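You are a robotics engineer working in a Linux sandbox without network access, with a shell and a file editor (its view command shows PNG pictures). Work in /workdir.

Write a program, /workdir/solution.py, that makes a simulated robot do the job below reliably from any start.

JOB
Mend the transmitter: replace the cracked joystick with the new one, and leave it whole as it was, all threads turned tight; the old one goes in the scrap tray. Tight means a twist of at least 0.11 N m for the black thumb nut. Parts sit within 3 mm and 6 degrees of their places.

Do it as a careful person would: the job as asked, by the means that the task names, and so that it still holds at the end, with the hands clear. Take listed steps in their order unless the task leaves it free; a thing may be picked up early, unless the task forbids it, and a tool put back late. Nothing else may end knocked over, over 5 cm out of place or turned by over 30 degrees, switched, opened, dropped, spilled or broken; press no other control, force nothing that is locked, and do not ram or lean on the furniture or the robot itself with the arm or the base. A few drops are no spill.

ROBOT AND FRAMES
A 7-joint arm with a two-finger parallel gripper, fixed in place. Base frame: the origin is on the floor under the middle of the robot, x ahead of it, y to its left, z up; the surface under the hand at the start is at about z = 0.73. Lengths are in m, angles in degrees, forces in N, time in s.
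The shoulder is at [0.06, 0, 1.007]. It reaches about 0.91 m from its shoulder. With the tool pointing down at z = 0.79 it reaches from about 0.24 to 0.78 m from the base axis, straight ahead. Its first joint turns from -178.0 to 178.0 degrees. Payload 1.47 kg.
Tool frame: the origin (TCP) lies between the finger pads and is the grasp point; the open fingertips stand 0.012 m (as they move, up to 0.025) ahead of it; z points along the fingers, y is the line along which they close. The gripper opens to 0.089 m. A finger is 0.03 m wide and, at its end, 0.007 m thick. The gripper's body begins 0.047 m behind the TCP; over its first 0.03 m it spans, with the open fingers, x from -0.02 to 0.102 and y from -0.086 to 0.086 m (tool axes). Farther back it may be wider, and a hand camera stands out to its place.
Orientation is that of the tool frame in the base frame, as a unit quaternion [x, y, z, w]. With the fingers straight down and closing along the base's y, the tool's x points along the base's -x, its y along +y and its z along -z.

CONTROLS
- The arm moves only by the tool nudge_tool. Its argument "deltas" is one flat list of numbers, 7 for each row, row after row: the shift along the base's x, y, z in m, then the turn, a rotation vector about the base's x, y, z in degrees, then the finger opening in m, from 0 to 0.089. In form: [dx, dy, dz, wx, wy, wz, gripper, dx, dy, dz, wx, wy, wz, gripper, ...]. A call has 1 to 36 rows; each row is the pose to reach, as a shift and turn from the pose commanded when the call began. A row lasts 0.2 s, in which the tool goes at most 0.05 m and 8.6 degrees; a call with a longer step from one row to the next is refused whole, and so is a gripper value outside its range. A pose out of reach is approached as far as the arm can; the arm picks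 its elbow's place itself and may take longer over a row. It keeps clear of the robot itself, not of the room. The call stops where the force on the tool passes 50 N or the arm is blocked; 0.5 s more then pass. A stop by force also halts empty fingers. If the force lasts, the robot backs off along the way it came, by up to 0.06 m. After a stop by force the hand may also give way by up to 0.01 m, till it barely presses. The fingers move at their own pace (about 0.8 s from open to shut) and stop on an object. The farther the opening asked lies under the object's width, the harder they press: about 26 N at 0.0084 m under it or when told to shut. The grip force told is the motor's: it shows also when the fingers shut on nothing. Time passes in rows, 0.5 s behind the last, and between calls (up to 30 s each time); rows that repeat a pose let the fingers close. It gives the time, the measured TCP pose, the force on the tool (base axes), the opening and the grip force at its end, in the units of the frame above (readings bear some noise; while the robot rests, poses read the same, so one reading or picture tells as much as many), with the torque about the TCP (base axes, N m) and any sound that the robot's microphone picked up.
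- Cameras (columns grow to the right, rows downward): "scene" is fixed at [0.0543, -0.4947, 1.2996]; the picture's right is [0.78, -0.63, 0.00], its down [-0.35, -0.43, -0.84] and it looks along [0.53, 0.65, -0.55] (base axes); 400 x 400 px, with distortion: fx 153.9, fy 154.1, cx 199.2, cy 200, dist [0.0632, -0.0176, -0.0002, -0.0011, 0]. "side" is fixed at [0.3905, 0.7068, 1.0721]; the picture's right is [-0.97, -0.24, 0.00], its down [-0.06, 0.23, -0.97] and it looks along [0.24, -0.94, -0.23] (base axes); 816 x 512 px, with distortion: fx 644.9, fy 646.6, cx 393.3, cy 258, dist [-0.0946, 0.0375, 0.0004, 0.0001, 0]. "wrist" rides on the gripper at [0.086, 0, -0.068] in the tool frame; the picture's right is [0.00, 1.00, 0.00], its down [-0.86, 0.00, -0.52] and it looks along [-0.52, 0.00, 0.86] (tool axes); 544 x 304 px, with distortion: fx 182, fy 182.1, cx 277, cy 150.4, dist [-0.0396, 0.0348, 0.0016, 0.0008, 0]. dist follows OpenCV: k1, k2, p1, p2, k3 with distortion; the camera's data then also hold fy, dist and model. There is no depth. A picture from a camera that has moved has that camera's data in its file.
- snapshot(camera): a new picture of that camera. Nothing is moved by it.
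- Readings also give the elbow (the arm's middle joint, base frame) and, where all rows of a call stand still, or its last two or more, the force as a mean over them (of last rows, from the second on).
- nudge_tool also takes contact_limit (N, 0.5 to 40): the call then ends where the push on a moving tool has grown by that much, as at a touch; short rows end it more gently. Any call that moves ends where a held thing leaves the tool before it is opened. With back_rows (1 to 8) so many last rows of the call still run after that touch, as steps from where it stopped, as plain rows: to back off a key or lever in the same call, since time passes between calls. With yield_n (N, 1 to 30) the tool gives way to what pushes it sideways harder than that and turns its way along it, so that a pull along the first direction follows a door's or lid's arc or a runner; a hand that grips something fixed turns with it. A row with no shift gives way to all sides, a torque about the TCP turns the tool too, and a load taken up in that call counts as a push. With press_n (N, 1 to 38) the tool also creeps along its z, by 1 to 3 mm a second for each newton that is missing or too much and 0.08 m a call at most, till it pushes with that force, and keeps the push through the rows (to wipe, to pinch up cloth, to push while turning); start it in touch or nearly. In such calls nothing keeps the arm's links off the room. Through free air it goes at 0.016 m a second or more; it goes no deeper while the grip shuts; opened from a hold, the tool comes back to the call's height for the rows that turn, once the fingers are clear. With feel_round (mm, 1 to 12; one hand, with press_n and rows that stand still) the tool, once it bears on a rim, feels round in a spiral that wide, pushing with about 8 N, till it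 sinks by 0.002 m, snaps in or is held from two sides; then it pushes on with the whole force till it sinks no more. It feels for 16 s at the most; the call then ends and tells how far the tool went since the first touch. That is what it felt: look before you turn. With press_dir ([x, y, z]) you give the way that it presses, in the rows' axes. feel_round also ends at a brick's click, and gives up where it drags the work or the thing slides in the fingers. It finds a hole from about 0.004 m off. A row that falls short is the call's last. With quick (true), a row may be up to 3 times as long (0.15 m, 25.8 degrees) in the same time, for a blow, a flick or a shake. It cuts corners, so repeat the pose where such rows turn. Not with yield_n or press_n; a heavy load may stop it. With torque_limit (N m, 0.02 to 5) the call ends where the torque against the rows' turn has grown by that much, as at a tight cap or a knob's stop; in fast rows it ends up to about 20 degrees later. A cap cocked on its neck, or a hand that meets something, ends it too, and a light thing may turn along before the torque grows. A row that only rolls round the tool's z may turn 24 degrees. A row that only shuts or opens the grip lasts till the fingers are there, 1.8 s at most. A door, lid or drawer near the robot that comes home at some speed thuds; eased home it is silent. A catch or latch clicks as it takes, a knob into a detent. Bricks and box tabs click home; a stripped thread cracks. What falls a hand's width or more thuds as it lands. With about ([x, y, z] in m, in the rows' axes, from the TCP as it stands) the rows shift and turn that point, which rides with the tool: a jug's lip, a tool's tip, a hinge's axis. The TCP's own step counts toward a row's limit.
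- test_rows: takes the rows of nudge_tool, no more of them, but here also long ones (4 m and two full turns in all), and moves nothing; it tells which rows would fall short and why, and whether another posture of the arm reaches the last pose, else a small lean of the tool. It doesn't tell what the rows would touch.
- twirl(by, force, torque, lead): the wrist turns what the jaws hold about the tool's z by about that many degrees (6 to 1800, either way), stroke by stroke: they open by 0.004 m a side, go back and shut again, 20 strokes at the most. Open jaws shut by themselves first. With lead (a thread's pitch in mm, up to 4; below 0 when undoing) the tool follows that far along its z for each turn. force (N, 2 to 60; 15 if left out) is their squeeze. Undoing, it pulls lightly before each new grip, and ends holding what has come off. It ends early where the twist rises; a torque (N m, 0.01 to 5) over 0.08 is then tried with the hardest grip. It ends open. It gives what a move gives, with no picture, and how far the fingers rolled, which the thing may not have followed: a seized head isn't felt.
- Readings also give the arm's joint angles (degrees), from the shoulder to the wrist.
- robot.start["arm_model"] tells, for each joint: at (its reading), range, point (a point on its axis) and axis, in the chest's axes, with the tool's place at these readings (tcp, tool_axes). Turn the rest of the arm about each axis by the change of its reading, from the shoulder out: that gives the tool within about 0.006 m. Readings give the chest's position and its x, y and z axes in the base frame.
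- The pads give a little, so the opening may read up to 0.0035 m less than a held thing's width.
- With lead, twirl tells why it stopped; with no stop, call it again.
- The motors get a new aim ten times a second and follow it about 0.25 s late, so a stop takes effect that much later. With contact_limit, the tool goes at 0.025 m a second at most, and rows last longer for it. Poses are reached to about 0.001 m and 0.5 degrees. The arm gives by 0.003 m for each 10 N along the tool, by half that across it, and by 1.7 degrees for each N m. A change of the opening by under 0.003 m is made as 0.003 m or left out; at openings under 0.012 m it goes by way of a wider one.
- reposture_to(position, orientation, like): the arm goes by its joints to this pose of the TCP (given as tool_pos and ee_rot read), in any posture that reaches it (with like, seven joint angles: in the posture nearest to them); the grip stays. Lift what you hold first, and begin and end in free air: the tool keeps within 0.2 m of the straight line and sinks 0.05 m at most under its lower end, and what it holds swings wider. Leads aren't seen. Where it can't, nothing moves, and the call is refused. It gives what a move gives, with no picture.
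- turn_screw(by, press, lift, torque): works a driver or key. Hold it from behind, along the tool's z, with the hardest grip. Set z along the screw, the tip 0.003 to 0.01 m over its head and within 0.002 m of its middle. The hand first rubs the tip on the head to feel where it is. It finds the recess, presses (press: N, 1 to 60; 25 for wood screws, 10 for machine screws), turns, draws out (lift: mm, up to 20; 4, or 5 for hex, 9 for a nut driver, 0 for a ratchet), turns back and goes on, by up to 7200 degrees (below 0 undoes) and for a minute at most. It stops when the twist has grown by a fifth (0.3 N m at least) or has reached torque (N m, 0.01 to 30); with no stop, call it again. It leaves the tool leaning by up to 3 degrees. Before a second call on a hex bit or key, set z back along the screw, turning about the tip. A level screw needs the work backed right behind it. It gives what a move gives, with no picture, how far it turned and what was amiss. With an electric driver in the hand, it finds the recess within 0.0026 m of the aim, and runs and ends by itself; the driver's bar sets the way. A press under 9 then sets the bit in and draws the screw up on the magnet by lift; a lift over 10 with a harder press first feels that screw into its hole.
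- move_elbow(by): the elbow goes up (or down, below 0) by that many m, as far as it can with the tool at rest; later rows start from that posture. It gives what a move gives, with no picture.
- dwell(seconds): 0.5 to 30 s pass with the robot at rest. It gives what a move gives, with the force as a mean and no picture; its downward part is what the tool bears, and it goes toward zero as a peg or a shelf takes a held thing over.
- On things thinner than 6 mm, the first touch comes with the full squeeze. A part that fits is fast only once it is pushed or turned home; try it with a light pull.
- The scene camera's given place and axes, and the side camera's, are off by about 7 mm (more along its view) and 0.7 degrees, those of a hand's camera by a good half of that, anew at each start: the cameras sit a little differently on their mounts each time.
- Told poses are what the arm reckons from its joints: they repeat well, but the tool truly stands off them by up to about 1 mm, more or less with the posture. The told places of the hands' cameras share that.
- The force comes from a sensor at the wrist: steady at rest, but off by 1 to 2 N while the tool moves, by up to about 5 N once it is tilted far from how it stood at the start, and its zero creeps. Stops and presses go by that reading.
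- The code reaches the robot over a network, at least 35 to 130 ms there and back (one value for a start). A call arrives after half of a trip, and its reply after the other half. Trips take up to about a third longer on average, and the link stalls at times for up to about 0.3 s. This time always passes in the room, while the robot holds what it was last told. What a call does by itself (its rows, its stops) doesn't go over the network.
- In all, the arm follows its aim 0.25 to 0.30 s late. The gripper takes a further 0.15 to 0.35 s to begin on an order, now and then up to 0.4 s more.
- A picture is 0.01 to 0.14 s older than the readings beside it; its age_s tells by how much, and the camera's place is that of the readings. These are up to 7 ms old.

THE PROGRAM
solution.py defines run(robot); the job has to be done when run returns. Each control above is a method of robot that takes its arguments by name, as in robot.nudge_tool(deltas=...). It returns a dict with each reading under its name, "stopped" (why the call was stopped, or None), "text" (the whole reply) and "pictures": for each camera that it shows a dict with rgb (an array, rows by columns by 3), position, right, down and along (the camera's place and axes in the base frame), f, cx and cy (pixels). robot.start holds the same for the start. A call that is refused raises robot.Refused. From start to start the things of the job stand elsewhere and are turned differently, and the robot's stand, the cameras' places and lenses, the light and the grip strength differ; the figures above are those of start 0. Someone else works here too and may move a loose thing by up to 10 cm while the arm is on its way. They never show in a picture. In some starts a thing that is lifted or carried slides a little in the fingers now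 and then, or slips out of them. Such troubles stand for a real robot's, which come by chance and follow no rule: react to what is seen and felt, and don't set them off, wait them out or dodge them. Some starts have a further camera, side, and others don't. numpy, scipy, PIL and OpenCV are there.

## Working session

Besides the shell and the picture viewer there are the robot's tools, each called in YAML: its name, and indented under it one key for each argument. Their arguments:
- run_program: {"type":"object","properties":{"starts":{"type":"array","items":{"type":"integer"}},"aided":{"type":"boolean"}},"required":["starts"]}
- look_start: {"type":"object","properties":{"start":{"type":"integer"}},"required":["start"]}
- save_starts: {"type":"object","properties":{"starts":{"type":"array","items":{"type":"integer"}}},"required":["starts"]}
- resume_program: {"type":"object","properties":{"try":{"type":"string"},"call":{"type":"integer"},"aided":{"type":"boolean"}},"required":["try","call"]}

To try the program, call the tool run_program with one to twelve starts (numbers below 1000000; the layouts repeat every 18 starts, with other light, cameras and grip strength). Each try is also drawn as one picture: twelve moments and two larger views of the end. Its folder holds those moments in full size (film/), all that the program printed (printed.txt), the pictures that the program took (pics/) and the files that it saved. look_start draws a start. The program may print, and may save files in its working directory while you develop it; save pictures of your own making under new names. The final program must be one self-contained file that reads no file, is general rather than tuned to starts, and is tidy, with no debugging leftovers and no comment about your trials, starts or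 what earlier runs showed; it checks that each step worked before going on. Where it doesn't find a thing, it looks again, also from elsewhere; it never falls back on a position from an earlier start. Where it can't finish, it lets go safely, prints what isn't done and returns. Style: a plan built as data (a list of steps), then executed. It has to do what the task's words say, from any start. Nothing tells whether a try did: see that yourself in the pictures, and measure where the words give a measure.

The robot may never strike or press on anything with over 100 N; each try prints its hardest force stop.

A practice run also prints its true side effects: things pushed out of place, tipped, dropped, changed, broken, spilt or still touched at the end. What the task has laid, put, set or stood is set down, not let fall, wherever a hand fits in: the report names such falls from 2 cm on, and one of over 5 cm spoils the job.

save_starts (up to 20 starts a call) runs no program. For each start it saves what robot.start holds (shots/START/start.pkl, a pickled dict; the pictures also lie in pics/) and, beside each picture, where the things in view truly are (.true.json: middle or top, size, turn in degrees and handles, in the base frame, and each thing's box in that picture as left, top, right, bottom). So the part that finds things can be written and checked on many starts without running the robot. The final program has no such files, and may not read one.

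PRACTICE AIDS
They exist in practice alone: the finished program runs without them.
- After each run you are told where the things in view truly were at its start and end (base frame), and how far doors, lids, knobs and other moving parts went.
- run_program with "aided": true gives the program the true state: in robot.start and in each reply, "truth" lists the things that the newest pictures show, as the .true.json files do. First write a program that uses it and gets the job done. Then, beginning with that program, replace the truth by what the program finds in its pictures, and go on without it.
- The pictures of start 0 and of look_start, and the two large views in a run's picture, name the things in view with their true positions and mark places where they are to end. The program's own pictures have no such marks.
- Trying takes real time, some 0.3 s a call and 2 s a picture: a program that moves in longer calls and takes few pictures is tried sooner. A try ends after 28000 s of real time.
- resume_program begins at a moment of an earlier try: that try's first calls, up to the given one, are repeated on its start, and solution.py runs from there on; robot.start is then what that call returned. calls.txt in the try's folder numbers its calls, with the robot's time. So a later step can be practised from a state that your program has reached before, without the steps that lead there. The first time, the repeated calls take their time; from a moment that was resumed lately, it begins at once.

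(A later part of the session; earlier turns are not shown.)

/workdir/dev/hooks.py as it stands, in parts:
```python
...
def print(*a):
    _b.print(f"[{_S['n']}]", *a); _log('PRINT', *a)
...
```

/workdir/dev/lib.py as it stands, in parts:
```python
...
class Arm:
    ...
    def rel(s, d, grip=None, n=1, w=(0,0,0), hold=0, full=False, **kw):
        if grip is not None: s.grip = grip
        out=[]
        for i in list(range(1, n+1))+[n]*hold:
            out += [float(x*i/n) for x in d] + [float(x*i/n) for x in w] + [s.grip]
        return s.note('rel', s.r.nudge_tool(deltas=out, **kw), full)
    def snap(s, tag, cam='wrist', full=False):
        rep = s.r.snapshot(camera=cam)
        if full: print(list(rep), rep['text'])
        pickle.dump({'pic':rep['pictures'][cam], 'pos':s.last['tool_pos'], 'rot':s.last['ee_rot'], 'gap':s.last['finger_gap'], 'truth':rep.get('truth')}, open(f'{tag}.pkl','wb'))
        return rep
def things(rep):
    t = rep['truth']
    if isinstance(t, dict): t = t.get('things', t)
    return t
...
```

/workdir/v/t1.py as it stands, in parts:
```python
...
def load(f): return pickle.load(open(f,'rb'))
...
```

```bash
cd /workdir && for s in 0 9; do echo start $s; awk '/STEP screw the left/,0' runs/014_start$s/log.txt | grep -E " snap | twirl|PRINT" | sed -E 's/ j \[[^]]*\]//; s/(tx|plate|cracked_joy|new_joy|oil_can|leaflet|[a-z_]*tray)\[[^]]*\] y-?[0-9]+ t[0-9]+//g' | cut -c1-190; done; python - <<'E'
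import pickle
d=pickle.load(open('/workdir/runs/014_start0/p199.pkl','rb'))
for t in d['truth']: print(t)
E
```

```text
start 0
147 snap   nut[470, 50, 730] y112 t0 nut[469, -70, 730] y113 t0    transmitter_
149 snap   nut[470, 50, 730] y112 t0 nut[469, -70, 730] y113 t0    transmitter_
151 snap   nut[470, 50, 730] y112 t0 nut[469, -70, 730] y113 t0    transmitter_
153 snap   nut[470, 50, 730] y112 t0 nut[469, -70, 730] y113 t0    transmitter_
156 snap   nut[622, 65, 837] y144 t0 nut[469, -70, 730] y113 t0   transmitter_ 
158 snap   nut[622, 65, 800] y144 t0 nut[469, -70, 730] y113 t0   transmitter_ 
161 twirl {'by': 900, 'force': 15, 'lead': 0.8, 'torque': 0.15} t655 (621.7 64.7 813.6 y-148.8 t0.6) g 0.026 F [0.4, -0.1, 0.4] Tz 0.01 900.0  
164 twirl {'by': 900, 'force': 15, 'lead': 0.8, 'torque': 0.15} t714 (622.1 65.7 812.7 y-148.9 t0.6) g 0.026 F [0.4, -0.1, 0.1] Tz 0.01 900.0  
167 twirl {'by': 900, 'force': 15, 'lead': 0.8, 'torque': 0.15} t748 (621.6 65.3 811.9 y-128.9 t0.3) g 0.026 F [0.1, 0.4, 0.2] Tz 0.03 351.0 STOP the twist at the wrist rose to the torque as
171 snap   nut[621, 65, 783] y118 t0 nut[469, -70, 730] y113 t0   transmitter_ 
173 snap   nut[621, 65, 783] y118 t0 nut[469, -70, 730] y113 t0    transmitter_
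175 snap   nut[621, 65, 783] y118 t0 nut[469, -70, 730] y113 t0    transmitter_
177 snap   nut[621, 65, 783] y118 t0 nut[469, -70, 730] y113 t0    transmitter_
179 snap   nut[621, 65, 783] y118 t0 nut[469, -70, 730] y113 t0    transmitter_
182 snap   nut[621, 65, 783] y118 t0 nut[621, -85, 838] y129 t0    transmitter_
184 snap   nut[621, 65, 783] y118 t0 nut[622, -85, 800] y129 t0    transmitter_
187 twirl {'by': 900, 'force': 15, 'lead': 0.8, 'torque': 0.15} t829 (622.0 -85.3 813.2 y-163.3 t0.5) g 0.026 F [-0.2, 0.2, -0.2] Tz 0.02 900.0  
190 twirl {'by': 900, 'force': 15, 'lead': 0.8, 'torque': 0.15} t887 (621.4 -85.2 811.5 y-164.0 t0.7) g 0.026 F [-0.1, 0.1, 0.0] Tz 0.03 900.0  
193 twirl {'by': 900, 'force': 15, 'lead': 0.8, 'torque': 0.15} t921 (621.3 -85.0 811.5 y-143.3 t0.0) g 0.026 F [0.0, -0.9, 0.5] Tz 0.03 351.0 STOP the twist at the wrist rose to the torque 
197 snap   nut[622, 65, 783] y118 t0 nut[621, -85, 783] y103 t0    transmitter_
199 snap   nut[622, 65, 783] y118 t0 nut[621, -85, 783] y103 t0   transmitter_ 
202 twirl {'by': 150, 'force': 30, 'torque': 0.19} t949 (623.2 65.0 811.4 y-8.1 t0.2) g 0.0279 F [-0.1, 0.2, -0.1] Tz 0.02 57.0 STOP the twist at the wrist rose to the torque asked for 
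PRINT the left nut holds against 0.08 N m
PRINT trouble: the left nut is not tight
260 snap   nut[623, 65, 783] y106 t0 nut[621, -85, 783] y103 t0   transmitter_ 
263 twirl {'by': 150, 'force': 30, 'torque': 0.19} t1030 (623.0 64.9 811.2 y-10.8 t0.1) g 0.0272 F [-0.1, 0.1, 0.1] Tz 0.01 36.0 STOP the twist at the wrist rose to the torque asked for 
PRINT the left nut holds against 0.10 N m
PRINT trouble: the left nut is not tight
321 snap   nut[623, 65, 783] y104 t0 nut[621, -85, 783] y104 t0   transmitter_ 
324 twirl {'by': 150, 'force': 30, 'torque': 0.19} t1114 (622.8 65.0 811.1 y-15.1 t0.0) g 0.0264 F [-0.1, 0.0, 0.1] Tz 0.01 74.0 STOP the twist at the wrist rose to the torque asked for 
PRINT the left nut holds against 0.10 N m
PRINT trouble: the left nut is not tight
382 snap   nut[623, 65, 783] y101 t0 nut[621, -85, 783] y104 t0   transmitter_ 
385 twirl {'by': 150, 'force': 30, 'torque': 0.19} t1197 (622.8 65.3 811.7 y-119.2 t0.0) g 0.026 F [0.0, 0.2, -0.1] Tz -0.01 150.0  
PRINT the left nut holds against 0.11 N m
PRINT trouble: the left nut is not tight
443 snap   nut[623, 65, 783] y97 t0 nut[621, -85, 783] y104 t0   transmitter_ 
446 twirl {'by': 150, 'force': 30, 'torque': 0.19} t1283 (622.8 64.7 811.1 y-120.8 t0.3) g 0.0268 F [0.1, 0.6, 0.4] Tz 0.0 150.0  
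PRINT the left nut holds against 0.16 N m
468 snap   nut[623, 65, 783] y95 t0 nut[621, -85, 783] y104 t0    transmitter_
471 twirl {'by': 150, 'force': 30, 'torque': 0.19} t1328 (620.7 -84.9 810.5 y-14.7 t0.1) g 0.0279 F [0.2, 0.5, -0.2] Tz 0.01 21.0 STOP the twist at the wrist rose to the torque asked for 
PRINT the right nut holds against 0.06 N m
PRINT trouble: the right nut is not tight
529 snap   nut[623, 65, 783] y95 t0 nut[621, -85, 783] y96 t0    transmitter_
532 twirl {'by': 150, 'force': 30, 'torque': 0.19} t1410 (620.6 -84.8 810.4 y-23.3 t0.3) g 0.0268 F [-0.3, 0.3, 0.0] Tz 0.0 57.0 STOP the twist at the wrist rose to the torque asked for 
PRINT the right nut holds against 0.04 N m
PRINT trouble: the right nut is not tight
590 snap   nut[623, 65, 783] y95 t0 nut[621, -85, 783] y90 t0    transmitter_
593 twirl {'by': 150, 'force': 30, 'torque': 0.19} t1493 (621.6 -85.3 810.8 y-26.2 t0.0) g 0.0268 F [-0.2, 0.3, 1.0] Tz 0.01 74.0 STOP the twist at the wrist rose to the torque asked for 
PRINT the right nut holds against 0.12 N m
PRINT trouble: the right nut is not tight
651 snap   nut[623, 65, 783] y95 t0 nut[621, -85, 783] y88 t0    transmitter_
654 twirl {'by': 150, 'force': 30, 'torque': 0.19} t1569 (620.7 -85.7 810.8 y-133.8 t0.3) g 0.0268 F [-0.3, 0.2, -0.3] Tz 0.0 150.0  
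PRINT the right nut holds against 0.13 N m
PRINT done: the transmitter is mended
start 9
145 snap   nut[406, -336, 730] y67 t0 nut[320, -419, 730] y67 t0   transmitter_ 
147 snap   nut[406, -336, 730] y67 t0 nut[320, -419, 730] y67 t0   transmitter_ 
149 snap   nut[406, -336, 730] y67 t0 nut[320, -419, 730] y67 t0    transmitter_
151 snap   nut[406, -336, 730] y67 t0 nut[320, -419, 730] y67 t0    transmitter_
154 snap   nut[521, -429, 837] y95 t0 nut[320, -419, 730] y67 t0   transmitter_ 
156 snap   nut[521, -429, 801] y95 t0 nut[320, -419, 730] y67 t0   transmitter_ 
159 twirl {'by': 900, 'force': 15, 'lead': 0.8, 'torque': 0.15} t635 (521.7 -428.3 813.6 y161.8 t0.1) g 0.0259 F [-0.1, 0.0, -0.2] Tz -0.03 900.0  
162 twirl {'by': 900, 'force': 15, 'lead': 0.8, 'torque': 0.15} t692 (521.5 -428.8 811.9 y161.7 t0.7) g 0.0259 F [0.1, 0.1, -0.2] Tz -0.02 900.0  
165 twirl {'by': 900, 'force': 15, 'lead': 0.8, 'torque': 0.15} t726 (521.2 -428.5 811.6 y-176.4 t0.2) g 0.0259 F [0.1, -0.1, -0.3] Tz -0.02 354.0 STOP the twist at the wrist rose to the tor
169 snap   nut[521, -429, 783] y71 t0 nut[320, -419, 730] y67 t0   transmitter_ 
171 snap   nut[521, -429, 783] y71 t0 nut[320, -419, 730] y67 t0    transmitter_
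173 snap   nut[521, -429, 783] y71 t0 nut[320, -419, 730] y67 t0    transmitter_
175 snap   nut[521, -429, 783] y71 t0 nut[320, -419, 730] y67 t0    transmitter_
177 snap   nut[521, -429, 783] y71 t0 nut[320, -419, 730] y68 t1    transmitter_
180 snap   nut[521, -429, 783] y71 t0 nut[415, -534, 837] y81 t1   transmitter_ 
182 snap   nut[521, -429, 783] y71 t0 nut[416, -534, 800] y82 t1   transmitter_ 
185 twirl {'by': 900, 'force': 15, 'lead': 0.8, 'torque': 0.15} t806 (414.6 -534.4 812.9 y147.8 t0.8) g 0.0259 F [0.3, -0.1, -0.3] Tz -0.02 900.0  
188 twirl {'by': 900, 'force': 15, 'lead': 0.8, 'torque': 0.15} t864 (415.7 -534.9 811.3 y148.6 t0.6) g 0.0259 F [0.4, 0.2, -0.3] Tz -0.02 900.0  
191 twirl {'by': 900, 'force': 15, 'lead': 0.8, 'torque': 0.15} t897 (414.5 -535.2 811.2 y173.2 t0.3) g 0.0256 F [-0.3, -0.9, 2.1] Tz -0.03 344.0 STOP the twist at the wrist rose to the torq
195 snap   nut[521, -430, 783] y71 t0 nut[414, -535, 783] y61 t0   transmitter_ 
197 snap   nut[521, -430, 783] y71 t0 nut[414, -535, 783] y61 t0   transmitter_ 
200 twirl {'by': 150, 'force': 30, 'torque': 0.19} t925 (520.8 -428.7 810.9 y-52.0 t0.1) g 0.0281 F [0.2, -0.1, -0.3] Tz -0.01 59.0 STOP the twist at the wrist rose to the torque asked for 
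PRINT the left nut holds against 0.09 N m
PRINT trouble: the left nut is not tight
258 snap   nut[522, -430, 783] y59 t0 nut[414, -535, 783] y61 t0   transmitter_ 
261 twirl {'by': 150, 'force': 30, 'torque': 0.19} t1006 (521.3 -429.5 810.4 y-19.8 t0.3) g 0.0263 F [0.9, 0.0, 1.0] Tz 0.0 1.0 STOP the twist at the wrist rose to the torque asked for 
PRINT the left nut holds against 0.05 N m
PRINT trouble: the left nut is not tight
319 snap   nut[521, -430, 783] y28 t0 nut[415, -535, 783] y61 t0   transmitter_ 
323 twirl {'by': 150, 'force': 30, 'torque': 0.19} t1088 (521.2 -429.5 810.5 y-42.8 t0.3) g 0.0281 F [0.4, -0.1, -0.2] Tz 0.0 21.0 STOP the twist at the wrist rose to the torque asked for 
PRINT the left nut holds against 0.14 N m
380 snap   nut[522, -430, 783] y27 t0 nut[414, -535, 783] y61 t0   transmitter_ 
383 twirl {'by': 150, 'force': 30, 'torque': 0.19} t1167 (413.8 -533.9 810.7 y-58.7 t0.3) g 0.0281 F [0.3, 0.0, -0.3] Tz -0.02 21.0 STOP the twist at the wrist rose to the torque asked for 
PRINT the right nut holds against 0.06 N m
PRINT trouble: the right nut is not tight
441 snap   nut[522, -430, 783] y27 t0 nut[414, -535, 783] y48 t0   transmitter_ 
444 twirl {'by': 150, 'force': 30, 'torque': 0.19} t1252 (414.4 -534.6 810.8 y-71.0 t0.2) g 0.0266 F [-0.2, -0.2, 0.9] Tz -0.01 59.0 STOP the twist at the wrist rose to the torque asked for 
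PRINT the right nut holds against 0.10 N m
PRINT trouble: the right nut is not tight
502 snap   nut[522, -430, 783] y28 t0 nut[414, -535, 783] y41 t0   transmitter_ 
505 twirl {'by': 150, 'force': 30, 'torque': 0.19} t1336 (414.4 -534.7 811.3 y-118.6 t0.3) g 0.0266 F [-0.1, -0.3, -0.3] Tz -0.01 112.0 STOP the twist at the wrist rose to the torque asked f
PRINT the right nut holds against 0.09 N m
PRINT trouble: the right nut is not tight
563 snap   nut[522, -430, 783] y28 t0 nut[414, -535, 783] y38 t0   transmitter_ 
566 twirl {'by': 150, 'force': 30, 'torque': 0.19} t1416 (414.4 -534.6 810.9 y-32.9 t0.2) g 0.0259 F [0.1, -0.2, -0.2] Tz 0.0 1.0 STOP the twist at the wrist rose to the torque asked for 
PRINT the right nut holds against 0.12 N m
PRINT trouble: the right nut is not tight
624 snap   nut[522, -430, 783] y28 t0 nut[414, -535, 783] y36 t0   transmitter_ 
627 twirl {'by': 150, 'force': 30, 'torque': 0.19} t1494 (414.6 -534.6 810.8 y-34.7 t0.3) g 0.0259 F [0.0, 0.0, -0.2] Tz 0.01 1.0 STOP the twist at the wrist rose to the torque asked for 
PRINT the right nut holds against 0.15 N m
PRINT done: the transmitter is mended
{'name': 'new joystick', 'centre': [0.622, 0.028, 0.782], 'size': [0.046, 0.046, 0.056], 'yaw': -180.0, 'tilt': 0, 'foot_top_z': [0.754, 0.81]}
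{'name': 'joystick', 'centre': [0.621, -0.047, 0.782], 'size': [0.046, 0.046, 0.056], 'yaw': -90.0, 'tilt': 0, 'foot_top_z': [0.754, 0.81]}
{'name': 'orange face plate', 'centre': [0.622, -0.01, 0.785], 'size': [0.176, 0.057, 0.031], 'yaw': -91.0, 'tilt': 0, 'foot_top_z': [0.77, 0.801]}
{'name': 'black thumb nut', 'centre': [0.622, 0.065, 0.789], 'size': [0.018, 0.018, 0.013], 'yaw': 118.0, 'tilt': 0, 'foot_top_z': [0.783, 0.796]}
{'name': 'black thumb nut', 'centre': [0.621, -0.085, 0.789], 'size': [0.018, 0.018, 0.013], 'yaw': 103.0, 'tilt': 0, 'foot_top_z': [0.783, 0.796]}
{'name': 'cracked joystick', 'centre': [0.582, -0.264, 0.761], 'size': [0.046, 0.046, 0.056], 'yaw': 174.0, 'tilt': 0, 'foot_top_z': [0.733, 0.789]}
{'name': 'scrap tray inside', 'top': [0.585, -0.265, 0.733], 'size': [0.122, 0.102], 'yaw': -95.0}
{'name': 'grey transmitter', 'centre': [0.616, -0.01, 0.765], 'size': [0.186, 0.168, 0.058], 'yaw': -90.0, 'tilt': 0, 'foot_top_z': [0.736, 0.794]}
{'name': 'transmitter leaflet', 'centre': [0.851, -0.013, 0.863], 'size': [0.42, 0.193, 0.265], 'yaw': -90.0, 'tilt': 0, 'foot_top_z': [0.73, 0.995]}
{'name': 'scrap tray', 'centre': [0.585, -0.265, 0.742], 'size': [0.13, 0.11, 0.024], 'yaw': -95.0, 'tilt': 0, 'foot_top_z': [0.73, 0.754]}
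```

```bash
cd /workdir && awk '$1>=258 && $1<=335' runs/014_start9/log.txt | grep -v snap | sed -E 's/ j \[[^]]*\]//; s/\{.seconds.: 0.5\} //' | awk '{ if ($2=="dwell") printf " %s", $NF; else printf "\n%s", substr($0,1,150) }'; echo; grep -n "twirl" runs/014_start9/calls.txt | head -3 | cut -c1-400; cat runs/014_start9/printed.txt | tail -5; ls runs/014_start9 | grep -v pkl
```

```text
259 nudge  t992 (521.8 -429.5 848.4 y-18.1 t0.1) g 0.0288 F [0.4, -0.3, -0.2] Tz -0.01   
260 nudge {'contact_limit': 4.0} t994 (521.6 -429.4 811.4 y-18.1 t0.2) g 0.0288 F [-0.1, 0.3, 1.7] Tz 0.0   
261 twirl {'by': 150, 'force': 30, 'torque': 0.19} t1006 (521.3 -429.5 810.4 y-19.8 t0.3) g 0.0263 F [0.9, 0.0, 1.0] Tz 0.0 1.0 STOP the twist at the 
262 nudge  t1007 (521.3 -429.4 810.7 y-18.1 t0.3) g 0.0263 F [0.6, 0.4, 1.3] Tz 0.0    0.01 0.01 0.0
266 nudge  t1012 (520.1 -429.3 808.4 y-18.1 t0.3) g 0.0176 F [-2.8, 0.7, -0.3] Tz 0.0   
267 nudge  t1013 (520.3 -429.3 808.4 y-21.0 t0.0) g 0.0176 F [-2.0, -1.0, -0.3] Tz 0.14    0.04 0.06 0.06
271 nudge  t1018 (520.4 -429.4 809.1 y-24.0 t0.2) g 0.0176 F [-1.9, -0.9, -0.7] Tz 0.05    0.02 0.03 0.05
275 nudge  t1022 (520.4 -429.5 809.4 y-27.2 t0.3) g 0.0176 F [-2.5, -0.9, -0.1] Tz 0.06    0.04 0.04 0.04
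279 nudge  t1026 (520.1 -429.5 809.7 y-30.0 t0.2) g 0.0176 F [-2.4, -1.4, -0.8] Tz 0.07    0.04 0.04 0.02
283 nudge  t1030 (520.1 -429.7 810.0 y-33.2 t0.3) g 0.0176 F [-2.3, -0.5, -0.4] Tz 0.06    0.03 0.04 0.04
287 nudge  t1034 (520.1 -429.6 810.0 y-35.9 t0.3) g 0.0176 F [-1.6, -0.1, -0.4] Tz 0.06    0.03 0.03 0.06
291 nudge  t1038 (520.1 -429.6 810.2 y-39.2 t0.2) g 0.0176 F [0.1, -0.9, -0.1] Tz 0.05    0.05 0.03 0.01
295 nudge  t1043 (520.3 -429.4 810.2 y-41.9 t0.3) g 0.0176 F [-0.2, -0.8, -0.3] Tz 0.08    0.06 0.04 0.05
299 nudge  t1047 (520.4 -429.4 810.0 y-45.0 t0.1) g 0.0176 F [0.0, -0.5, -0.3] Tz 0.09    0.03 0.06 0.06
303 nudge  t1051 (520.4 -429.3 810.0 y-47.9 t0.1) g 0.0176 F [0.0, -0.2, -0.4] Tz 0.08    0.06 0.01 0.02
307 nudge  t1055 (520.5 -429.3 809.9 y-51.0 t0.1) g 0.0176 F [0.2, -0.3, -0.4] Tz 0.08    0.05 0.04 0.04
311 nudge  t1060 (520.5 -429.3 810.0 y-54.0 t0.1) g 0.0176 F [0.4, -0.4, -0.3] Tz 0.09    0.05 0.05 0.05
315 nudge  t1065 (520.6 -429.1 809.7 y-54.1 t0.0) g 0.0295 F [0.4, -0.1, -0.2] Tz 0.01   
316 nudge  t1067 (520.8 -429.6 865.6 y-54.1 t0.2) g 0.0295 F [0.7, 0.2, -0.4] Tz 0.0   
317 nudge  t1068 (520.7 -429.7 865.4 y-54.1 t0.0) g 0.0374 F [0.4, 0.0, -0.3] Tz -0.01   
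318 nudge  t1070 (521.5 -429.1 865.4 y-18.2 t0.1) g 0.0295 F [0.0, -0.2, -0.2] Tz -0.01   
320 nudge  t1071 (521.2 -429.1 848.0 y-17.7 t0.1) g 0.0295 F [0.3, -0.2, 0.0] Tz -0.01   
321 nudge {'contact_limit': 4.0} t1074 (521.8 -429.9 811.3 y-17.7 t0.3) g 0.0295 F [0.5, -0.5, 0.6] Tz 0.01  STOP stopped in row 10: the force on the 
322 nudge {'contact_limit': 4.0} t1075 (520.3 -429.3 811.5 y-17.7 t0.3) g 0.0295 F [0.3, -0.2, 0.0] Tz 0.0   
323 twirl {'by': 150, 'force': 30, 'torque': 0.19} t1088 (521.2 -429.5 810.5 y-42.8 t0.3) g 0.0281 F [0.4, -0.1, -0.2] Tz 0.0 21.0 STOP the twist at t
324 nudge  t1090 (521.4 -429.8 811.2 y-18.2 t0.4) g 0.0281 F [0.0, -0.4, 0.5] Tz -0.01    0.0 -0.01 -0.01
328 nudge  t1095 (521.3 -429.5 811.2 y-18.3 t0.4) g 0.018 F [-0.4, 0.2, 0.2] Tz -0.02   
329 nudge  t1096 (521.5 -429.6 811.1 y-20.8 t0.4) g 0.018 F [0.0, 0.0, 0.1] Tz 0.06    0.03 -0.04 -0.04
333 nudge  t1100 (521.5 -429.5 811.1 y-23.8 t0.3) g 0.018 F [0.1, -0.5, -0.3] Tz 0.0    -0.04 -0.03
34:34 122.4 s twirl
37:37 193.8 s twirl
40:40 223.2 s twirl
[560] trouble: the right nut is not tight
[621] the right nut holds against 0.12 N m
[621] trouble: the right nut is not tight
[658] the right nut holds against 0.15 N m
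[659] done: the transmitter is mended
calls.txt
film
film.png
log.txt
pics
printed.txt
solution.py
```

```bash
cd /workdir && cat dev/lib.py | head -70; cat dev/e7.py dev/e8.py dev/e9.py; for r in 007 008 009 010; do echo == $r; tail -n 25 runs/${r}_start0/printed.txt | cut -c1-220; done
```

```text
import math, pickle, time
import numpy as np
from scipy.spatial.transform import Rotation as Rot

def down(yaw, tilt=0.0):
    """tool x (camera side) points to azimuth yaw; tilt>0 swings the fingers toward the camera side's opposite"""
    return Rot.from_euler('z', yaw, degrees=True) * Rot.from_euler('x', 180, degrees=True) * Rot.from_euler('y', tilt, degrees=True)

class Arm:
    def __init__(s, robot):
        s.r = robot; s.last = robot.start; s.grip = 0.089; s.n=0; s.log=[]
    @property
    def pos(s): return np.array(s.last['tool_pos'])
    @property
    def rot(s): return Rot.from_quat(s.last['ee_rot'])
    @property
    def yaw(s):
        m = s.rot.as_matrix(); return math.degrees(math.atan2(m[1,0], m[0,0]))
    def note(s, tag, rep, full=False):
        s.n+=1
        if 'tool_pos' in rep: s.last = rep
        if full: print(s.n, tag, 'KEYS', list(rep), list(rep.get('pictures') or {}), '\n', rep['text'])
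        else:
            print(s.n, tag, 't', rep.get('time_s'), 'p', rep.get('tool_pos'), 'yaw %.1f'%s.yaw, 'F', rep.get('contact_force'), 'T', rep.get('ft_torque'), 'gap', rep.get('finger_gap'), rep.get('grasp_force'), 'j', rep.get('joint angles'), 'STOP' if rep.get('stopped') else '', rep.get('stopped') or '')
        return rep
    def rows(s, p, R, grip, step=0.04, turn=8.0, hold=0):
        d = np.asarray(p) - s.pos
        w = (R * s.rot.inv()).as_rotvec(degrees=True)
        n = max(1, math.ceil(np.linalg.norm(d)/step), math.ceil(np.linalg.norm(w)/turn))
        out=[]
        for i in list(range(1, n+1))+[n]*hold:
            out += list(d*i/n) + list(w*i/n) + [grip]
        return [float(x) for x in out]
    def go(s, p, R=None, grip=None, step=0.04, turn=8.0, hold=0, full=False, **kw):
        if R is None: R = s.rot
        if grip is not None: s.grip = grip
        return s.note('go', s.r.nudge_tool(deltas=s.rows(p,R,s.grip,step,turn,hold), **kw), full)
    def rel(s, d, grip=None, n=1, w=(0,0,0), hold=0, full=False, **kw):
        if grip is not None: s.grip = grip
        out=[]
        for i in list(range(1, n+1))+[n]*hold:
            out += [float(x*i/n) for x in d] + [float(x*i/n) for x in w] + [s.grip]
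        return s.note('rel', s.r.nudge_tool(deltas=out, **kw), full)
    def snap(s, tag, cam='wrist', full=False):
        rep = s.r.snapshot(camera=cam)
        if full: print(list(rep), rep['text'])
        pickle.dump({'pic':rep['pictures'][cam], 'pos':s.last['tool_pos'], 'rot':s.last['ee_rot'], 'gap':s.last['finger_gap'], 'truth':rep.get('truth')}, open(f'{tag}.pkl','wb'))
        return rep
def things(rep):
    t = rep['truth']
    if isinstance(t, dict): t = t.get('things', t)
    return t
def show(rep, names=('nut',)):
    for t in things(rep):
        if any(n in t['name'] for n in names): print('    ', t['name'], t.get('centre'), t['yaw'], t.get('tilt'), t.get('foot_top_z'))
def spin(a, to):
    """turn about vertical via j7=0 side"""
    d = to - a.yaw
    n = max(1, math.ceil(abs(d)/20))
    a.rel([0,0,0], n=n, w=(0,0,d))
def tip(gap): return 0.012+math.sqrt(0.055**2-(gap/2-0.0089)**2)-0.04204
def run(robot):
    a = Arm(robot); a.grip=0.0
    a.go([0.5,0.25,0.95], down(90))
    R=Rot.from_euler('x',80,degrees=True)*down(90)
    a.go([0.45,0.45,1.05], R)
    a.snap('u0','side')
    a.go([0.42,0.54,1.05], R)
    a.snap('u1','side')
def run(robot):
    a = Arm(robot); a.grip=0.0
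    a.rel([0,0,0],0.028,hold=3)
    a.rel([0,0,0],0.0,hold=2)
    print('back')
    for k in range(6):
        a.rel([0,0,0],w=(0,0,5),hold=1)
    show(a.snap('x'))
    print('fwd')
    for k in range(26):
        r=a.rel([0,0,0],w=(0,0,-5),hold=1)
        ex=[ (k,v) for k,v in r.items() if k not in ('text','truth','pictures','time_s','tool_pos','ee_rot','contact_force','mean force','ft_torque','finger_gap','grasp_force','joint angles','elbow','chest position','chest axes','stopped',"joints allow a turn about the tool's z of")]
        if ex: print(ex)
        if k%3==2: show(a.snap('x'))
def run(robot):
    a = Arm(robot); a.grip=0.0
    for tq in (0.15,0.2,0.2,0.25,0.3,0.4,0.6,1.0):
        r=a.note('twirl %.2f'%tq, robot.twirl(by=180, force=30, lead=0.8, torque=tq))
        print([ (k,v) for k,v in r.items() if k not in ('text','truth','pictures','time_s','tool_pos','ee_rot','contact_force','mean force','ft_torque','finger_gap','grasp_force','joint angles','elbow','chest position','chest axes','stopped',"joints allow a turn about the tool's z of")])
        show(a.snap('x'),('nut','grey'))
== 007
elbow: [0.2401, 0.0851, 1.2278]
chest position: [0.0001, 0.0001, 1.007]
chest axes: [[1.0, 0.0, 0.0], [0.0, 1.0, 0.0], [0.0, 0.0, 1.0]]
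fingers rolled: 900.0
strokes: 6
     black thumb nut [0.622, 0.065, 0.79] -90.0 0 [0.783, 0.796]
     black thumb nut [0.461, -0.06, 0.736] -95.0 0 [0.73, 0.743]
22 twirl KEYS ['stopped', 'text', 'time_s', 'tool_pos', 'ee_rot', 'contact_force', 'mean force', 'ft_torque', 'finger_gap', 'grasp_force', 'joint angles', 'elbow', 'chest position', 'chest axes', 'fingers rolled', 'strok
 time_s: 723.8
tool_pos: [0.6214, 0.0646, 0.8115]
ee_rot: [0.903, -0.429, -0.004, -0.007]
contact_force: [0.4, 0.1, 0.2]
mean force: [0.22, 0.15, 0.16]
ft_torque: [-0.04, 0.05, 0.03]
finger_gap: 0.0279
grasp_force: 0.1
joint angles: [12.6, 29.1, -7.2, 104.6, 6.2, 46.7, 53.0]
elbow: [0.245, 0.0349, 1.2381]
chest position: [0.0001, 0.0001, 1.007]
chest axes: [[1.0, 0.0, 0.0], [0.0, 1.0, 0.0], [0.0, 0.0, 1.0]]
fingers rolled: 204.0
strokes: 4
stopped: the twist at the wrist rose to the torque asked for
     black thumb nut [0.622, 0.065, 0.789] 61.0 0 [0.783, 0.796]
     black thumb nut [0.461, -0.06, 0.736] -95.0 0 [0.73, 0.743]
== 008
1 go t 509.2 p [0.4994, 0.2502, 0.9504] yaw 90.0 F [0.3, 0.8, -0.5] T [-0.15, 0.05, 0.01] gap 0.046 25.5 j [0.5, 8.8, 30.9, 110.6, -5.3, 61.9, -56.4]  
2 go t 512.0 p [0.4507, 0.4499, 1.0502] yaw 88.4 F [-0.3, 0.8, -0.7] T [-0.04, 0.04, -0.04] gap 0.046 25.9 j [-1.9, 6.8, 36.3, 123.1, 101.8, 55.0, -130.2]  
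3 go t 513.3 p [0.4204, 0.5404, 1.0492] yaw 90.9 F [-0.6, 0.9, -0.2] T [-0.1, 0.04, -0.08] gap 0.046 25.7 j [5.3, 15.5, 44.4, 114.4, 107.4, 39.3, -134.3]  
== 009
20 rel t 745.2 p [0.6222, 0.0649, 0.8114] yaw -80.5 F [3.6, 2.0, -0.1] T [-0.06, 0.09, 0.15] gap 0.0181 25.6 j [17.5, 29.2, -12.6, 105.2, 9.9, 45.9, 80.2]  
     black thumb nut [0.622, 0.065, 0.789] 52.0 0 [0.783, 0.796]
     black thumb nut [0.461, -0.06, 0.736] -95.0 0 [0.73, 0.743]
21 rel t 746.2 p [0.622, 0.0646, 0.8115] yaw -85.4 F [2.1, 2.0, 0.2] T [-0.1, -0.08, 0.1] gap 0.0181 26.0 j [18.3, 29.2, -13.5, 105.4, 10.5, 45.7, 84.7]  
22 rel t 747.3 p [0.6219, 0.0642, 0.8115] yaw -90.5 F [0.2, -0.1, 0.2] T [-0.04, 0.04, 0.04] gap 0.0177 25.8 j [19.3, 29.4, -14.6, 105.2, 10.8, 46.0, 89.6]  
23 rel t 748.3 p [0.6219, 0.0645, 0.8115] yaw -95.5 F [0.0, 0.9, 0.4] T [-0.11, 0.0, 0.02] gap 0.0177 26.3 j [20.2, 29.5, -15.5, 105.2, 11.4, 46.1, 94.3]  
     black thumb nut [0.622, 0.065, 0.789] 52.0 0 [0.783, 0.796]
     black thumb nut [0.461, -0.06, 0.736] -95.0 0 [0.73, 0.743]
24 rel t 749.3 p [0.6218, 0.0642, 0.8115] yaw -100.8 F [-1.0, 0.3, 0.6] T [-0.08, -0.03, -0.03] gap 0.0173 26.2 j [21.1, 29.7, -16.5, 105.1, 12.0, 46.2, 99.2]  
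25 rel t 750.4 p [0.6218, 0.0645, 0.8115] yaw -105.3 F [0.6, 0.7, -0.2] T [-0.09, 0.08, 0.12] gap 0.0163 26.0 j [21.9, 29.8, -17.3, 105.1, 12.5, 46.3, 103.3]  
26 rel t 751.4 p [0.6222, 0.0644, 0.8115] yaw -110.3 F [1.1, 0.1, -0.1] T [-0.06, -0.04, 0.23] gap 0.0173 26.1 j [22.7, 29.9, -18.3, 105.0, 13.2, 46.3, 107.9]  
     black thumb nut [0.623, 0.065, 0.789] 52.0 0 [0.783, 0.796]
     black thumb nut [0.461, -0.06, 0.736] -95.0 0 [0.73, 0.743]
27 rel t 752.4 p [0.6223, 0.0644, 0.8115] yaw -115.2 F [1.3, -0.3, 0.3] T [0.01, 0.09, 0.14] gap 0.0177 26.1 j [23.5, 30.1, -19.2, 105.1, 13.8, 46.3, 112.5]  
28 rel t 753.4 p [0.6223, 0.0648, 0.8115] yaw -120.3 F [2.2, 1.0, 0.4] T [-0.07, -0.02, 0.19] gap 0.0177 25.7 j [24.4, 30.1, -20.1, 105.3, 14.4, 46.1, 117.2]  
29 rel t 754.4 p [0.6219, 0.0642, 0.8115] yaw -125.3 F [0.4, 0.2, 0.8] T [-0.11, -0.07, 0.13] gap 0.0181 25.9 j [25.3, 30.2, -21.1, 105.4, 15.1, 46.1, 121.7]  
     black thumb nut [0.623, 0.065, 0.789] 51.0 0 [0.783, 0.796]
     black thumb nut [0.461, -0.06, 0.736] -95.0 0 [0.73, 0.743]
30 rel t 755.5 p [0.6219, 0.0644, 0.8115] yaw -130.6 F [-0.4, -0.1, 0.6] T [0.0, 0.08, 0.14] gap 0.0181 26.0 j [26.2, 30.4, -22.1, 105.4, 15.7, 46.2, 126.7]  
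31 rel t 756.5 p [0.6218, 0.0644, 0.8115] yaw -135.3 F [-0.2, -0.2, 0.0] T [0.04, 0.07, 0.08] gap 0.0181 25.6 j [27.0, 30.5, -23.0, 105.3, 16.3, 46.3, 131.0]  
32 rel t 757.5 p [0.6219, 0.0646, 0.8114] yaw -140.8 F [0.9, 0.4, 0.3] T [0.04, 0.06, 0.01] gap 0.0177 26.3 j [27.9, 30.7, -24.0, 105.3, 17.0, 46.4, 136.0]  
     black thumb nut [0.623, 0.065, 0.789] 50.0 0 [0.783, 0.796]
     black thumb nut [0.461, -0.06, 0.736] -95.0 0 [0.73, 0.743]
33 rel t 758.6 p [0.6215, 0.0646, 0.8114] yaw -145.9 F [-0.7, 0.3, 0.3] T [-0.06, -0.04, 0.0] gap 0.0173 26.3 j [29.0, 30.8, -25.2, 105.6, 17.4, 46.2, 141.0]  
34 rel t 759.6 p [0.6214, 0.0644, 0.8114] yaw -150.6 F [-0.3, 0.7, 0.0] T [-0.04, 0.02, 0.06] gap 0.0167 26.0 j [29.8, 31.0, -26.1, 105.5, 18.1, 46.4, 145.3]  
== 010
4 twirl 0.25 t 788.4 p [0.6227, 0.065, 0.8117] yaw -62.7 F [0.1, 0.1, 0.1] T [-0.05, -0.01, 0.02] gap 0.026 0.1 j [14.6, 29.4, -9.4, 104.4, 7.7, 46.7, 63.7]  
[('fingers rolled', 180.0), ('strokes', 4)]
     black thumb nut [0.623, 0.065, 0.789] 50.0 0 [0.783, 0.796]
     black thumb nut [0.461, -0.06, 0.736] -95.0 0 [0.73, 0.743]
     grey transmitter [0.616, -0.01, 0.765] -91.0 0 [0.736, 0.794]
5 twirl 0.30 t 808.6 p [0.6221, 0.0654, 0.8121] yaw -62.3 F [-0.1, 0.3, 0.2] T [-0.07, -0.02, 0.02] gap 0.026 0.2 j [14.7, 29.3, -9.4, 104.4, 7.9, 46.8, 63.3]  
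[('fingers rolled', 180.0), ('strokes', 3)]
     black thumb nut [0.623, 0.065, 0.789] 49.0 0 [0.783, 0.796]
     black thumb nut [0.461, -0.06, 0.736] -95.0 0 [0.73, 0.743]
     grey transmitter [0.616, -0.01, 0.765] -91.0 0 [0.736, 0.794]
6 twirl 0.40 t 828.0 p [0.6223, 0.065, 0.8118] yaw -62.3 F [0.0, 0.2, -0.5] T [-0.06, -0.01, 0.03] gap 0.026 0.0 j [14.5, 29.3, -9.4, 104.5, 8.2, 46.7, 63.0]  
[('fingers rolled', 180.0), ('strokes', 3)]
     black thumb nut [0.623, 0.065, 0.789] 48.0 0 [0.783, 0.796]
     black thumb nut [0.461, -0.06, 0.736] -95.0 0 [0.73, 0.743]
     grey transmitter [0.616, -0.01, 0.765] -91.0 0 [0.736, 0.794]
7 twirl 0.60 t 846.4 p [0.6224, 0.0651, 0.8122] yaw -62.4 F [-0.5, 0.3, -0.3] T [-0.07, -0.09, 0.03] gap 0.026 0.0 j [14.4, 29.6, -9.3, 103.9, 8.3, 47.5, 62.9]  
[('fingers rolled', 180.0), ('strokes', 3)]
     black thumb nut [0.623, 0.065, 0.789] 47.0 0 [0.783, 0.796]
     black thumb nut [0.461, -0.06, 0.736] -95.0 0 [0.73, 0.743]
     grey transmitter [0.616, -0.01, 0.765] -91.0 0 [0.736, 0.794]
8 twirl 1.00 t 864.6 p [0.6223, 0.0651, 0.8123] yaw -62.4 F [0.0, 0.0, 0.0] T [-0.03, -0.02, 0.02] gap 0.026 0.0 j [14.5, 29.6, -9.5, 103.9, 8.3, 47.5, 63.0]  
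[('fingers rolled', 180.0), ('strokes', 3)]
     black thumb nut [0.623, 0.065, 0.789] 46.0 0 [0.783, 0.796]
     black thumb nut [0.461, -0.06, 0.736] -95.0 0 [0.73, 0.743]
     grey transmitter [0.616, -0.01, 0.765] -90.0 0 [0.736, 0.794]
```

```bash
cd /workdir && ls runs/014_start9/pics | tail -8; ls runs/014_start9/film; ls shots/9 2>/dev/null; cat v/t1.py | head -40; awk '$1>=196 && $1<=257' runs/014_start9/log.txt | grep -v snap | sed -E 's/ j \[[^]]*\]//; s/\{.seconds.: 0.5\} //' | awk '{ if ($2=="dwell") printf " %s", $NF; else printf "\n%s", substr($0,1,130) }'
```

```text
473_wrist.json
473_wrist.png
535_wrist.json
535_wrist.png
598_wrist.json
598_wrist.png
660_wrist.json
660_wrist.png
00_0s.png
01_18s.png
02_46s.png
03_194s.png
04_253s.png
05_445s.png
06_528s.png
07_731s.png
08_910s.png
09_1063s.png
10_1319s.png
11_1530s.png
pics
start.pkl
import sys,pickle; sys.path.insert(0,'../src')
from prog import *
def load(f): return pickle.load(open(f,'rb'))
D,X=load('dims.pkl')
def mnt(s): return frame(X[s][8:11],np.degrees(X[s][11:14]))
def V(f,s=0,m=None):
    d=load(f'../runs/{f}.pkl'); v=View(d['pic'],d['gap'],mnt(s) if m is None else m); v.d=d; return v
def draw(v,items,sc=2,mask=True):
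    im=np.clip(v.rgb,0,255).astype(np.uint8)[...,::-1].copy()
    im=(255*(im/255.)**.7).astype(np.uint8)
    if mask:
        e=cv2.morphologyEx(v.clear,cv2.MORPH_GRADIENT,np.ones((2,2),np.uint8))>0; im[e]=(255,0,255)
    im=cv2.resize(im,None,fx=sc,fy=sc,interpolation=cv2.INTER_CUBIC)
    for o,pose in items:
        P,px,n,real=v.edges(o,pose,v.mount,2); q=v.project(carried(pose,P)); r=np.sum((q-px)*n,1)
        for a,e,k in zip(q,r,real): cv2.circle(im,tuple(np.round((a+.5)*sc-.5).astype(int)),1 if sc>1.5 else 0,(0,255,0) if abs(e)<.8 and k else (0,0,255),-1)
    return im
def tile(ims,cols):
    ims=ims+[ims[0]*0]*(-len(ims)%cols)
    return np.vstack([np.hstack(ims[i:i+cols]) for i in range(0,len(ims),cols)])
np.set_printoptions(precision=2,suppress=True,linewidth=200)
def six(p): return np.r_[p[:3,3]*1e3,turn_of(p)]
if __name__=='__main__':
    ims=[draw(V(f,s),[],1) for f,s in (('002_start0/g0',0),('002_start0/g20',0),('002_start0/g40',0),('002_start0/g60',0),('011_start0/c4',0),('011_start3/c4',3),('011_start6/c4',6),('005_start0/h1',0),('006_start0/b8',0))]
    cv2.imwrite('../a.png',tile(ims,3))
    v=V('011_start0/c4'); print(v.tool[:3,3]*1e3,v.d['pos'],Rotation.from_matrix(v.tool[:3,:3]).as_quat(),v.d['rot'])
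    import time
    for names in (['c1','c4','c5'],['c1','c2','c4','c5','c6'],['c2','c4','c6'],['c1','c2','c3','c4','c5','c6']):
        E=[];t0=time.time()
        for s in range(12):
            vs=[V(f'011_start{s}/{n}',s,np.eye(4)) for n in names]
            g=flat(X[s][0]+.004,X[s][1]-.003,.770,math.degrees(X[s][2])+1.5)
            f=fit(vs,CASE_AND_PLATE,g,(.01,.01,1e-5,.1,.1,5),(12,9,6,4,3,2,2),(.005,)*3+(.5,)*3)
            # error of a point 5 cm under the TCP
            P=carried(inverse(CAMERA_IN_TOOL),[0,0,.06]); e=CAMERA_IN_TOOL[:3,:3]@(carried(f.mount@inverse(mnt(s)),P)-P)
            E.append(np.r_[e*1e3,(f.pose[:2,3]-X[s][:2])*1e3,yaw_of(f.pose)-math.degrees(X[s][2]),f.score])
        E=np.array(E); print(names,'mean',E.mean(0),'max',np.abs(E).max(0),E[:,-1].min(),time.time()-t0)

196 nudge  t906 (522.1 -429.4 865.2 y-18.2 t0.2) g 0.0288 F [0.3, -0.1, -0.3] Tz -0.01   
198 nudge  t907 (520.9 -428.6 847.0 y-18.2 t0.2) g 0.0288 F [0.3, 0.0, -0.1] Tz -0.01   
199 nudge {'contact_limit': 4.0} t910 (521.3 -429.2 811.4 y-18.2 t0.2) g 0.0288 F [0.0, 0.1, 1.3] Tz -0.03   
200 twirl {'by': 150, 'force': 30, 'torque': 0.19} t925 (520.8 -428.7 810.9 y-52.0 t0.1) g 0.0281 F [0.2, -0.1, -0.3] Tz -0.01 59.
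201 nudge  t927 (521.8 -429.9 811.5 y-17.9 t0.3) g 0.0281 F [0.7, 0.0, 1.3] Tz 0.0    0.0 0.0 0.0
205 nudge  t932 (520.8 -429.2 810.7 y-17.9 t0.2) g 0.0176 F [-1.3, 1.3, -0.2] Tz 0.0   
206 nudge  t933 (521.1 -429.5 810.7 y-20.3 t0.2) g 0.0176 F [0.2, -0.6, -0.1] Tz 0.22    0.05 0.02 0.1
210 nudge  t937 (521.1 -429.5 810.7 y-23.4 t0.2) g 0.0176 F [0.0, 0.5, 0.0] Tz 0.15    0.11 0.08 0.07
214 nudge  t942 (521.1 -429.5 810.7 y-26.3 t0.1) g 0.018 F [-0.1, -0.2, 0.7] Tz 0.1    0.06 0.02 0.05
218 nudge  t946 (521.1 -429.5 810.7 y-29.4 t0.1) g 0.018 F [0.4, -0.3, -0.3] Tz 0.11    0.05 0.07 0.0
222 nudge  t950 (521.2 -429.5 810.6 y-32.5 t0.1) g 0.018 F [-0.1, -0.2, -0.1] Tz 0.02    0.03 0.01 0.04
226 nudge  t954 (521.2 -429.5 810.6 y-35.7 t0.1) g 0.018 F [-0.2, 0.1, 0.0] Tz 0.03    0.03 -0.03 0.02
230 nudge  t958 (521.2 -429.4 810.5 y-38.6 t0.2) g 0.018 F [0.6, -0.1, -0.4] Tz 0.07    -0.04 -0.06 0.0
234 nudge  t963 (521.0 -429.2 810.5 y-41.7 t0.0) g 0.0176 F [0.0, 0.6, 0.0] Tz -0.01    -0.04 -0.04 -0.06
238 nudge  t968 (521.3 -429.4 810.6 y-44.9 t0.2) g 0.0176 F [0.6, -0.1, -0.4] Tz 0.01    -0.03 -0.05 -0.08
242 nudge  t972 (521.3 -429.5 810.6 y-47.8 t0.1) g 0.0173 F [-0.2, 1.0, -0.2] Tz -0.07    -0.07 -0.06 -0.03
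246 nudge  t976 (521.3 -429.5 810.7 y-50.6 t0.3) g 0.0169 F [0.1, 0.6, -0.4] Tz -0.04    -0.06 -0.05 -0.07
250 nudge  t980 (521.3 -429.5 810.8 y-53.5 t0.1) g 0.0166 F [0.4, -0.4, -0.3] Tz 0.06    0.07 0.03 0.04
254 nudge  t986 (521.4 -429.6 810.7 y-53.6 t0.3) g 0.0288 F [0.1, -0.1, -0.3] Tz 0.01   
255 nudge  t987 (520.8 -429.4 866.0 y-53.6 t0.1) g 0.0288 F [0.4, -0.1, -0.2] Tz -0.01   
256 nudge  t989 (520.9 -429.4 865.9 y-53.6 t0.1) g 0.0367 F [0.2, -0.1, -0.3] Tz 0.0   
257 nudge  t990 (521.2 -429.6 865.3 y-17.9 t0.1) g 0.0288 F [0.4, -0.2, -0.3] Tz 0.0   
```

```bash
cd /workdir && grep -c -i "crack[^e]" runs/014_start9/log.txt; sed -n '258,268p' runs/014_start9/calls.txt; cat > dev/e11.py <<'E'
def nut(a):
    rep=a.r.snapshot(camera='wrist')
    return [(t['yaw'],t.get('tilt'),t['centre']) for t in things(rep) if 'nut' in t['name']][0], [(t['yaw'],t.get('tilt'),t['centre']) for t in things(rep) if 'grey' in t['name']][0]
def run(robot):
    a = Arm(robot); a.grip=0.0
    a.note=lambda tag,rep,full=False: (setattr(a,'last',rep),rep)[1]
    print(robot.start['text'][-600:])
    print(nut(a)); a.snap('s0')
    for cam in ('side','scene'):
        try: a.snap(cam,cam)
        except Exception as e: print(e)
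    for k in range(10):
        r=a.rel([0,0,0],w=(0,0,-3),hold=1)
        print(r['tool_pos'],'%.1f'%a.yaw,r['finger_gap'],r['grasp_force'],r['contact_force'],r['ft_torque'],nut(a))
E
cat dev/lib.py dev/e11.py > solution.py
```

```text
0
258 990.6 s snapshot
259 991.6 s nudge_tool
260 994.2 s nudge_tool
261 1005.8 s twirl
262 1006.8 s nudge_tool
263 1007.8 s dwell
264 1008.9 s dwell
265 1010.0 s dwell
266 1011.6 s nudge_tool
267 1012.6 s nudge_tool
268 1013.6 s dwell
```

resume_program:
  try: "014_start9"
  call: 266
  aided: true

```text
start 9: the program ran to its end; ended at 1023 s after 24 calls; force stops 0; side effects: trainer plate is still touched; trainer nut0 is still touched; picture: runs/015_start9/film.png
truly, at the start (base frame, m): new joystick middle [0.513, -0.289, 0.758], turned 171.0 degrees; joystick middle [0.441, -0.509, 0.782], turned -135.0 degrees; orange face plate middle [0.468, -0.482, 0.785], turned -135.0 degrees; black thumb nut middle [0.521, -0.429, 0.789], turned -135.0 degrees; black thumb nut middle [0.415, -0.535, 0.789], turned -135.0 degrees; cracked joystick middle [0.495, -0.455, 0.782], turned -135.0 degrees; scrap tray inside top [0.25, -0.704, 0.733], turned -135.0 degrees; grey transmitter middle [0.464, -0.478, 0.765], turned -135.0 degrees
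truly, at the end (base frame, m): new joystick middle [0.495, -0.457, 0.783], turned -136.0 degrees; joystick middle [0.44, -0.509, 0.783], turned -136.0 degrees; orange face plate middle [0.468, -0.483, 0.786], turned -136.0 degrees; black thumb nut middle [0.521, -0.43, 0.791], turned 35.0 degrees; black thumb nut middle [0.414, -0.535, 0.79], turned 61.0 degrees; cracked joystick middle [0.234, -0.687, 0.761], turned 134.0 degrees; scrap tray inside top [0.25, -0.704, 0.733], turned -135.0 degrees; grey transmitter middle [0.464, -0.478, 0.766], turned -136.0 degrees; transmitter leaflet middle [0.561, -0.712, 0.863], turned -140.0 degrees; scrap tray middle [0.25, -0.704, 0.742], turned -135.0 degrees
time_s: 1011.6
tool_pos: [0.5201, -0.4293, 0.8084]
ee_rot: [0.988, -0.157, -0.001, 0.002]
contact_force: [-2.8, 0.7, -0.3]
mean force: [-0.71, 0.37, 0.25]
ft_torque: [0.08, 0.06, 0.0]
finger_gap: 0.0176
grasp_force: 27.8
joint angles: [-38.7, 40.9, -5.5, 85.4, 4.2, 53.9, -27.3]
elbow: [0.237, -0.1492, 1.1938]
joints allow a turn about the tool's z of: [220.0, -170.0]
chest position: [0.0, 0.0001, 1.007]
chest axes: [[1.0, 0.0, 0.0], [0.0, 1.0, 0.0], [0.0, 0.0, 1.0]]
((59.0, 0, [0.522, -0.43, 0.789]), (-136.0, 0, [0.464, -0.478, 0.765]))
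[0.5204, -0.4293, 0.8084] -20.8 0.0176 28.3 [-1.7, -0.7, -0.2] [-0.04, 0.1, 0.15] ((58.0, 0, [0.522, -0.43, 0.789]), (-136.0, 0, [0.464, -0.478, 0.765]))
[0.5203, -0.4294, 0.8091] -24.0 0.0176 27.5 [-2.2, -0.6, -1.1] [0.0, 0.07, 0.09] ((58.0, 0, [0.521, -0.43, 0.79]), (-136.0, 0, [0.464, -0.478, 0.765]))
[0.5203, -0.4292, 0.8099] -27.1 0.0176 27.8 [-2.3, -1.1, -1.0] [0.15, -0.01, 0.04] ((55.0, 1, [0.521, -0.43, 0.791]), (-136.0, 1, [0.464, -0.478, 0.766]))
[0.5203, -0.4292, 0.81] -30.3 0.0176 28.1 [-2.5, -0.8, -1.1] [0.06, 0.05, 0.06] ((52.0, 1, [0.521, -0.43, 0.791]), (-136.0, 1, [0.464, -0.478, 0.766]))
[0.5203, -0.4293, 0.8101] -33.2 0.0176 27.4 [-2.2, -0.4, -1.2] [0.02, 0.04, 0.05] ((49.0, 1, [0.521, -0.43, 0.791]), (-136.0, 1, [0.464, -0.478, 0.766]))
[0.5204, -0.4292, 0.8101] -35.9 0.0176 27.8 [-2.8, -0.3, -1.0] [0.06, 0.05, 0.07] ((47.0, 1, [0.521, -0.43, 0.791]), (-136.0, 1, [0.464, -0.478, 0.766]))
[0.5204, -0.4291, 0.8101] -39.0 0.0176 28.1 [-3.2, -0.4, -0.9] [0.04, -0.03, 0.06] ((44.0, 1, [0.521, -0.43, 0.791]), (-136.0, 1, [0.464, -0.478, 0.766]))
[0.5204, -0.429, 0.8101] -42.2 0.0176 27.5 [-3.2, -0.2, -0.2] [0.04, 0.03, 0.07] ((41.0, 1, [0.521, -0.43, 0.791]), (-136.0, 1, [0.464, -0.478, 0.766]))
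[0.5204, -0.429, 0.8101] -44.8 0.0176 27.6 [-1.1, 0.0, -0.3] [0.05, 0.06, 0.04] ((38.0, 1, [0.521, -0.43, 0.791]), (-136.0, 1, [0.464, -0.478, 0.766]))
[0.5205, -0.429, 0.8101] -48.1 0.0176 27.4 [-0.2, -0.5, -0.4] [0.1, 0.09, 0.08] ((35.0, 1, [0.521, -0.43, 0.791]), (-136.0, 1, [0.464, -0.478, 0.766]))
```

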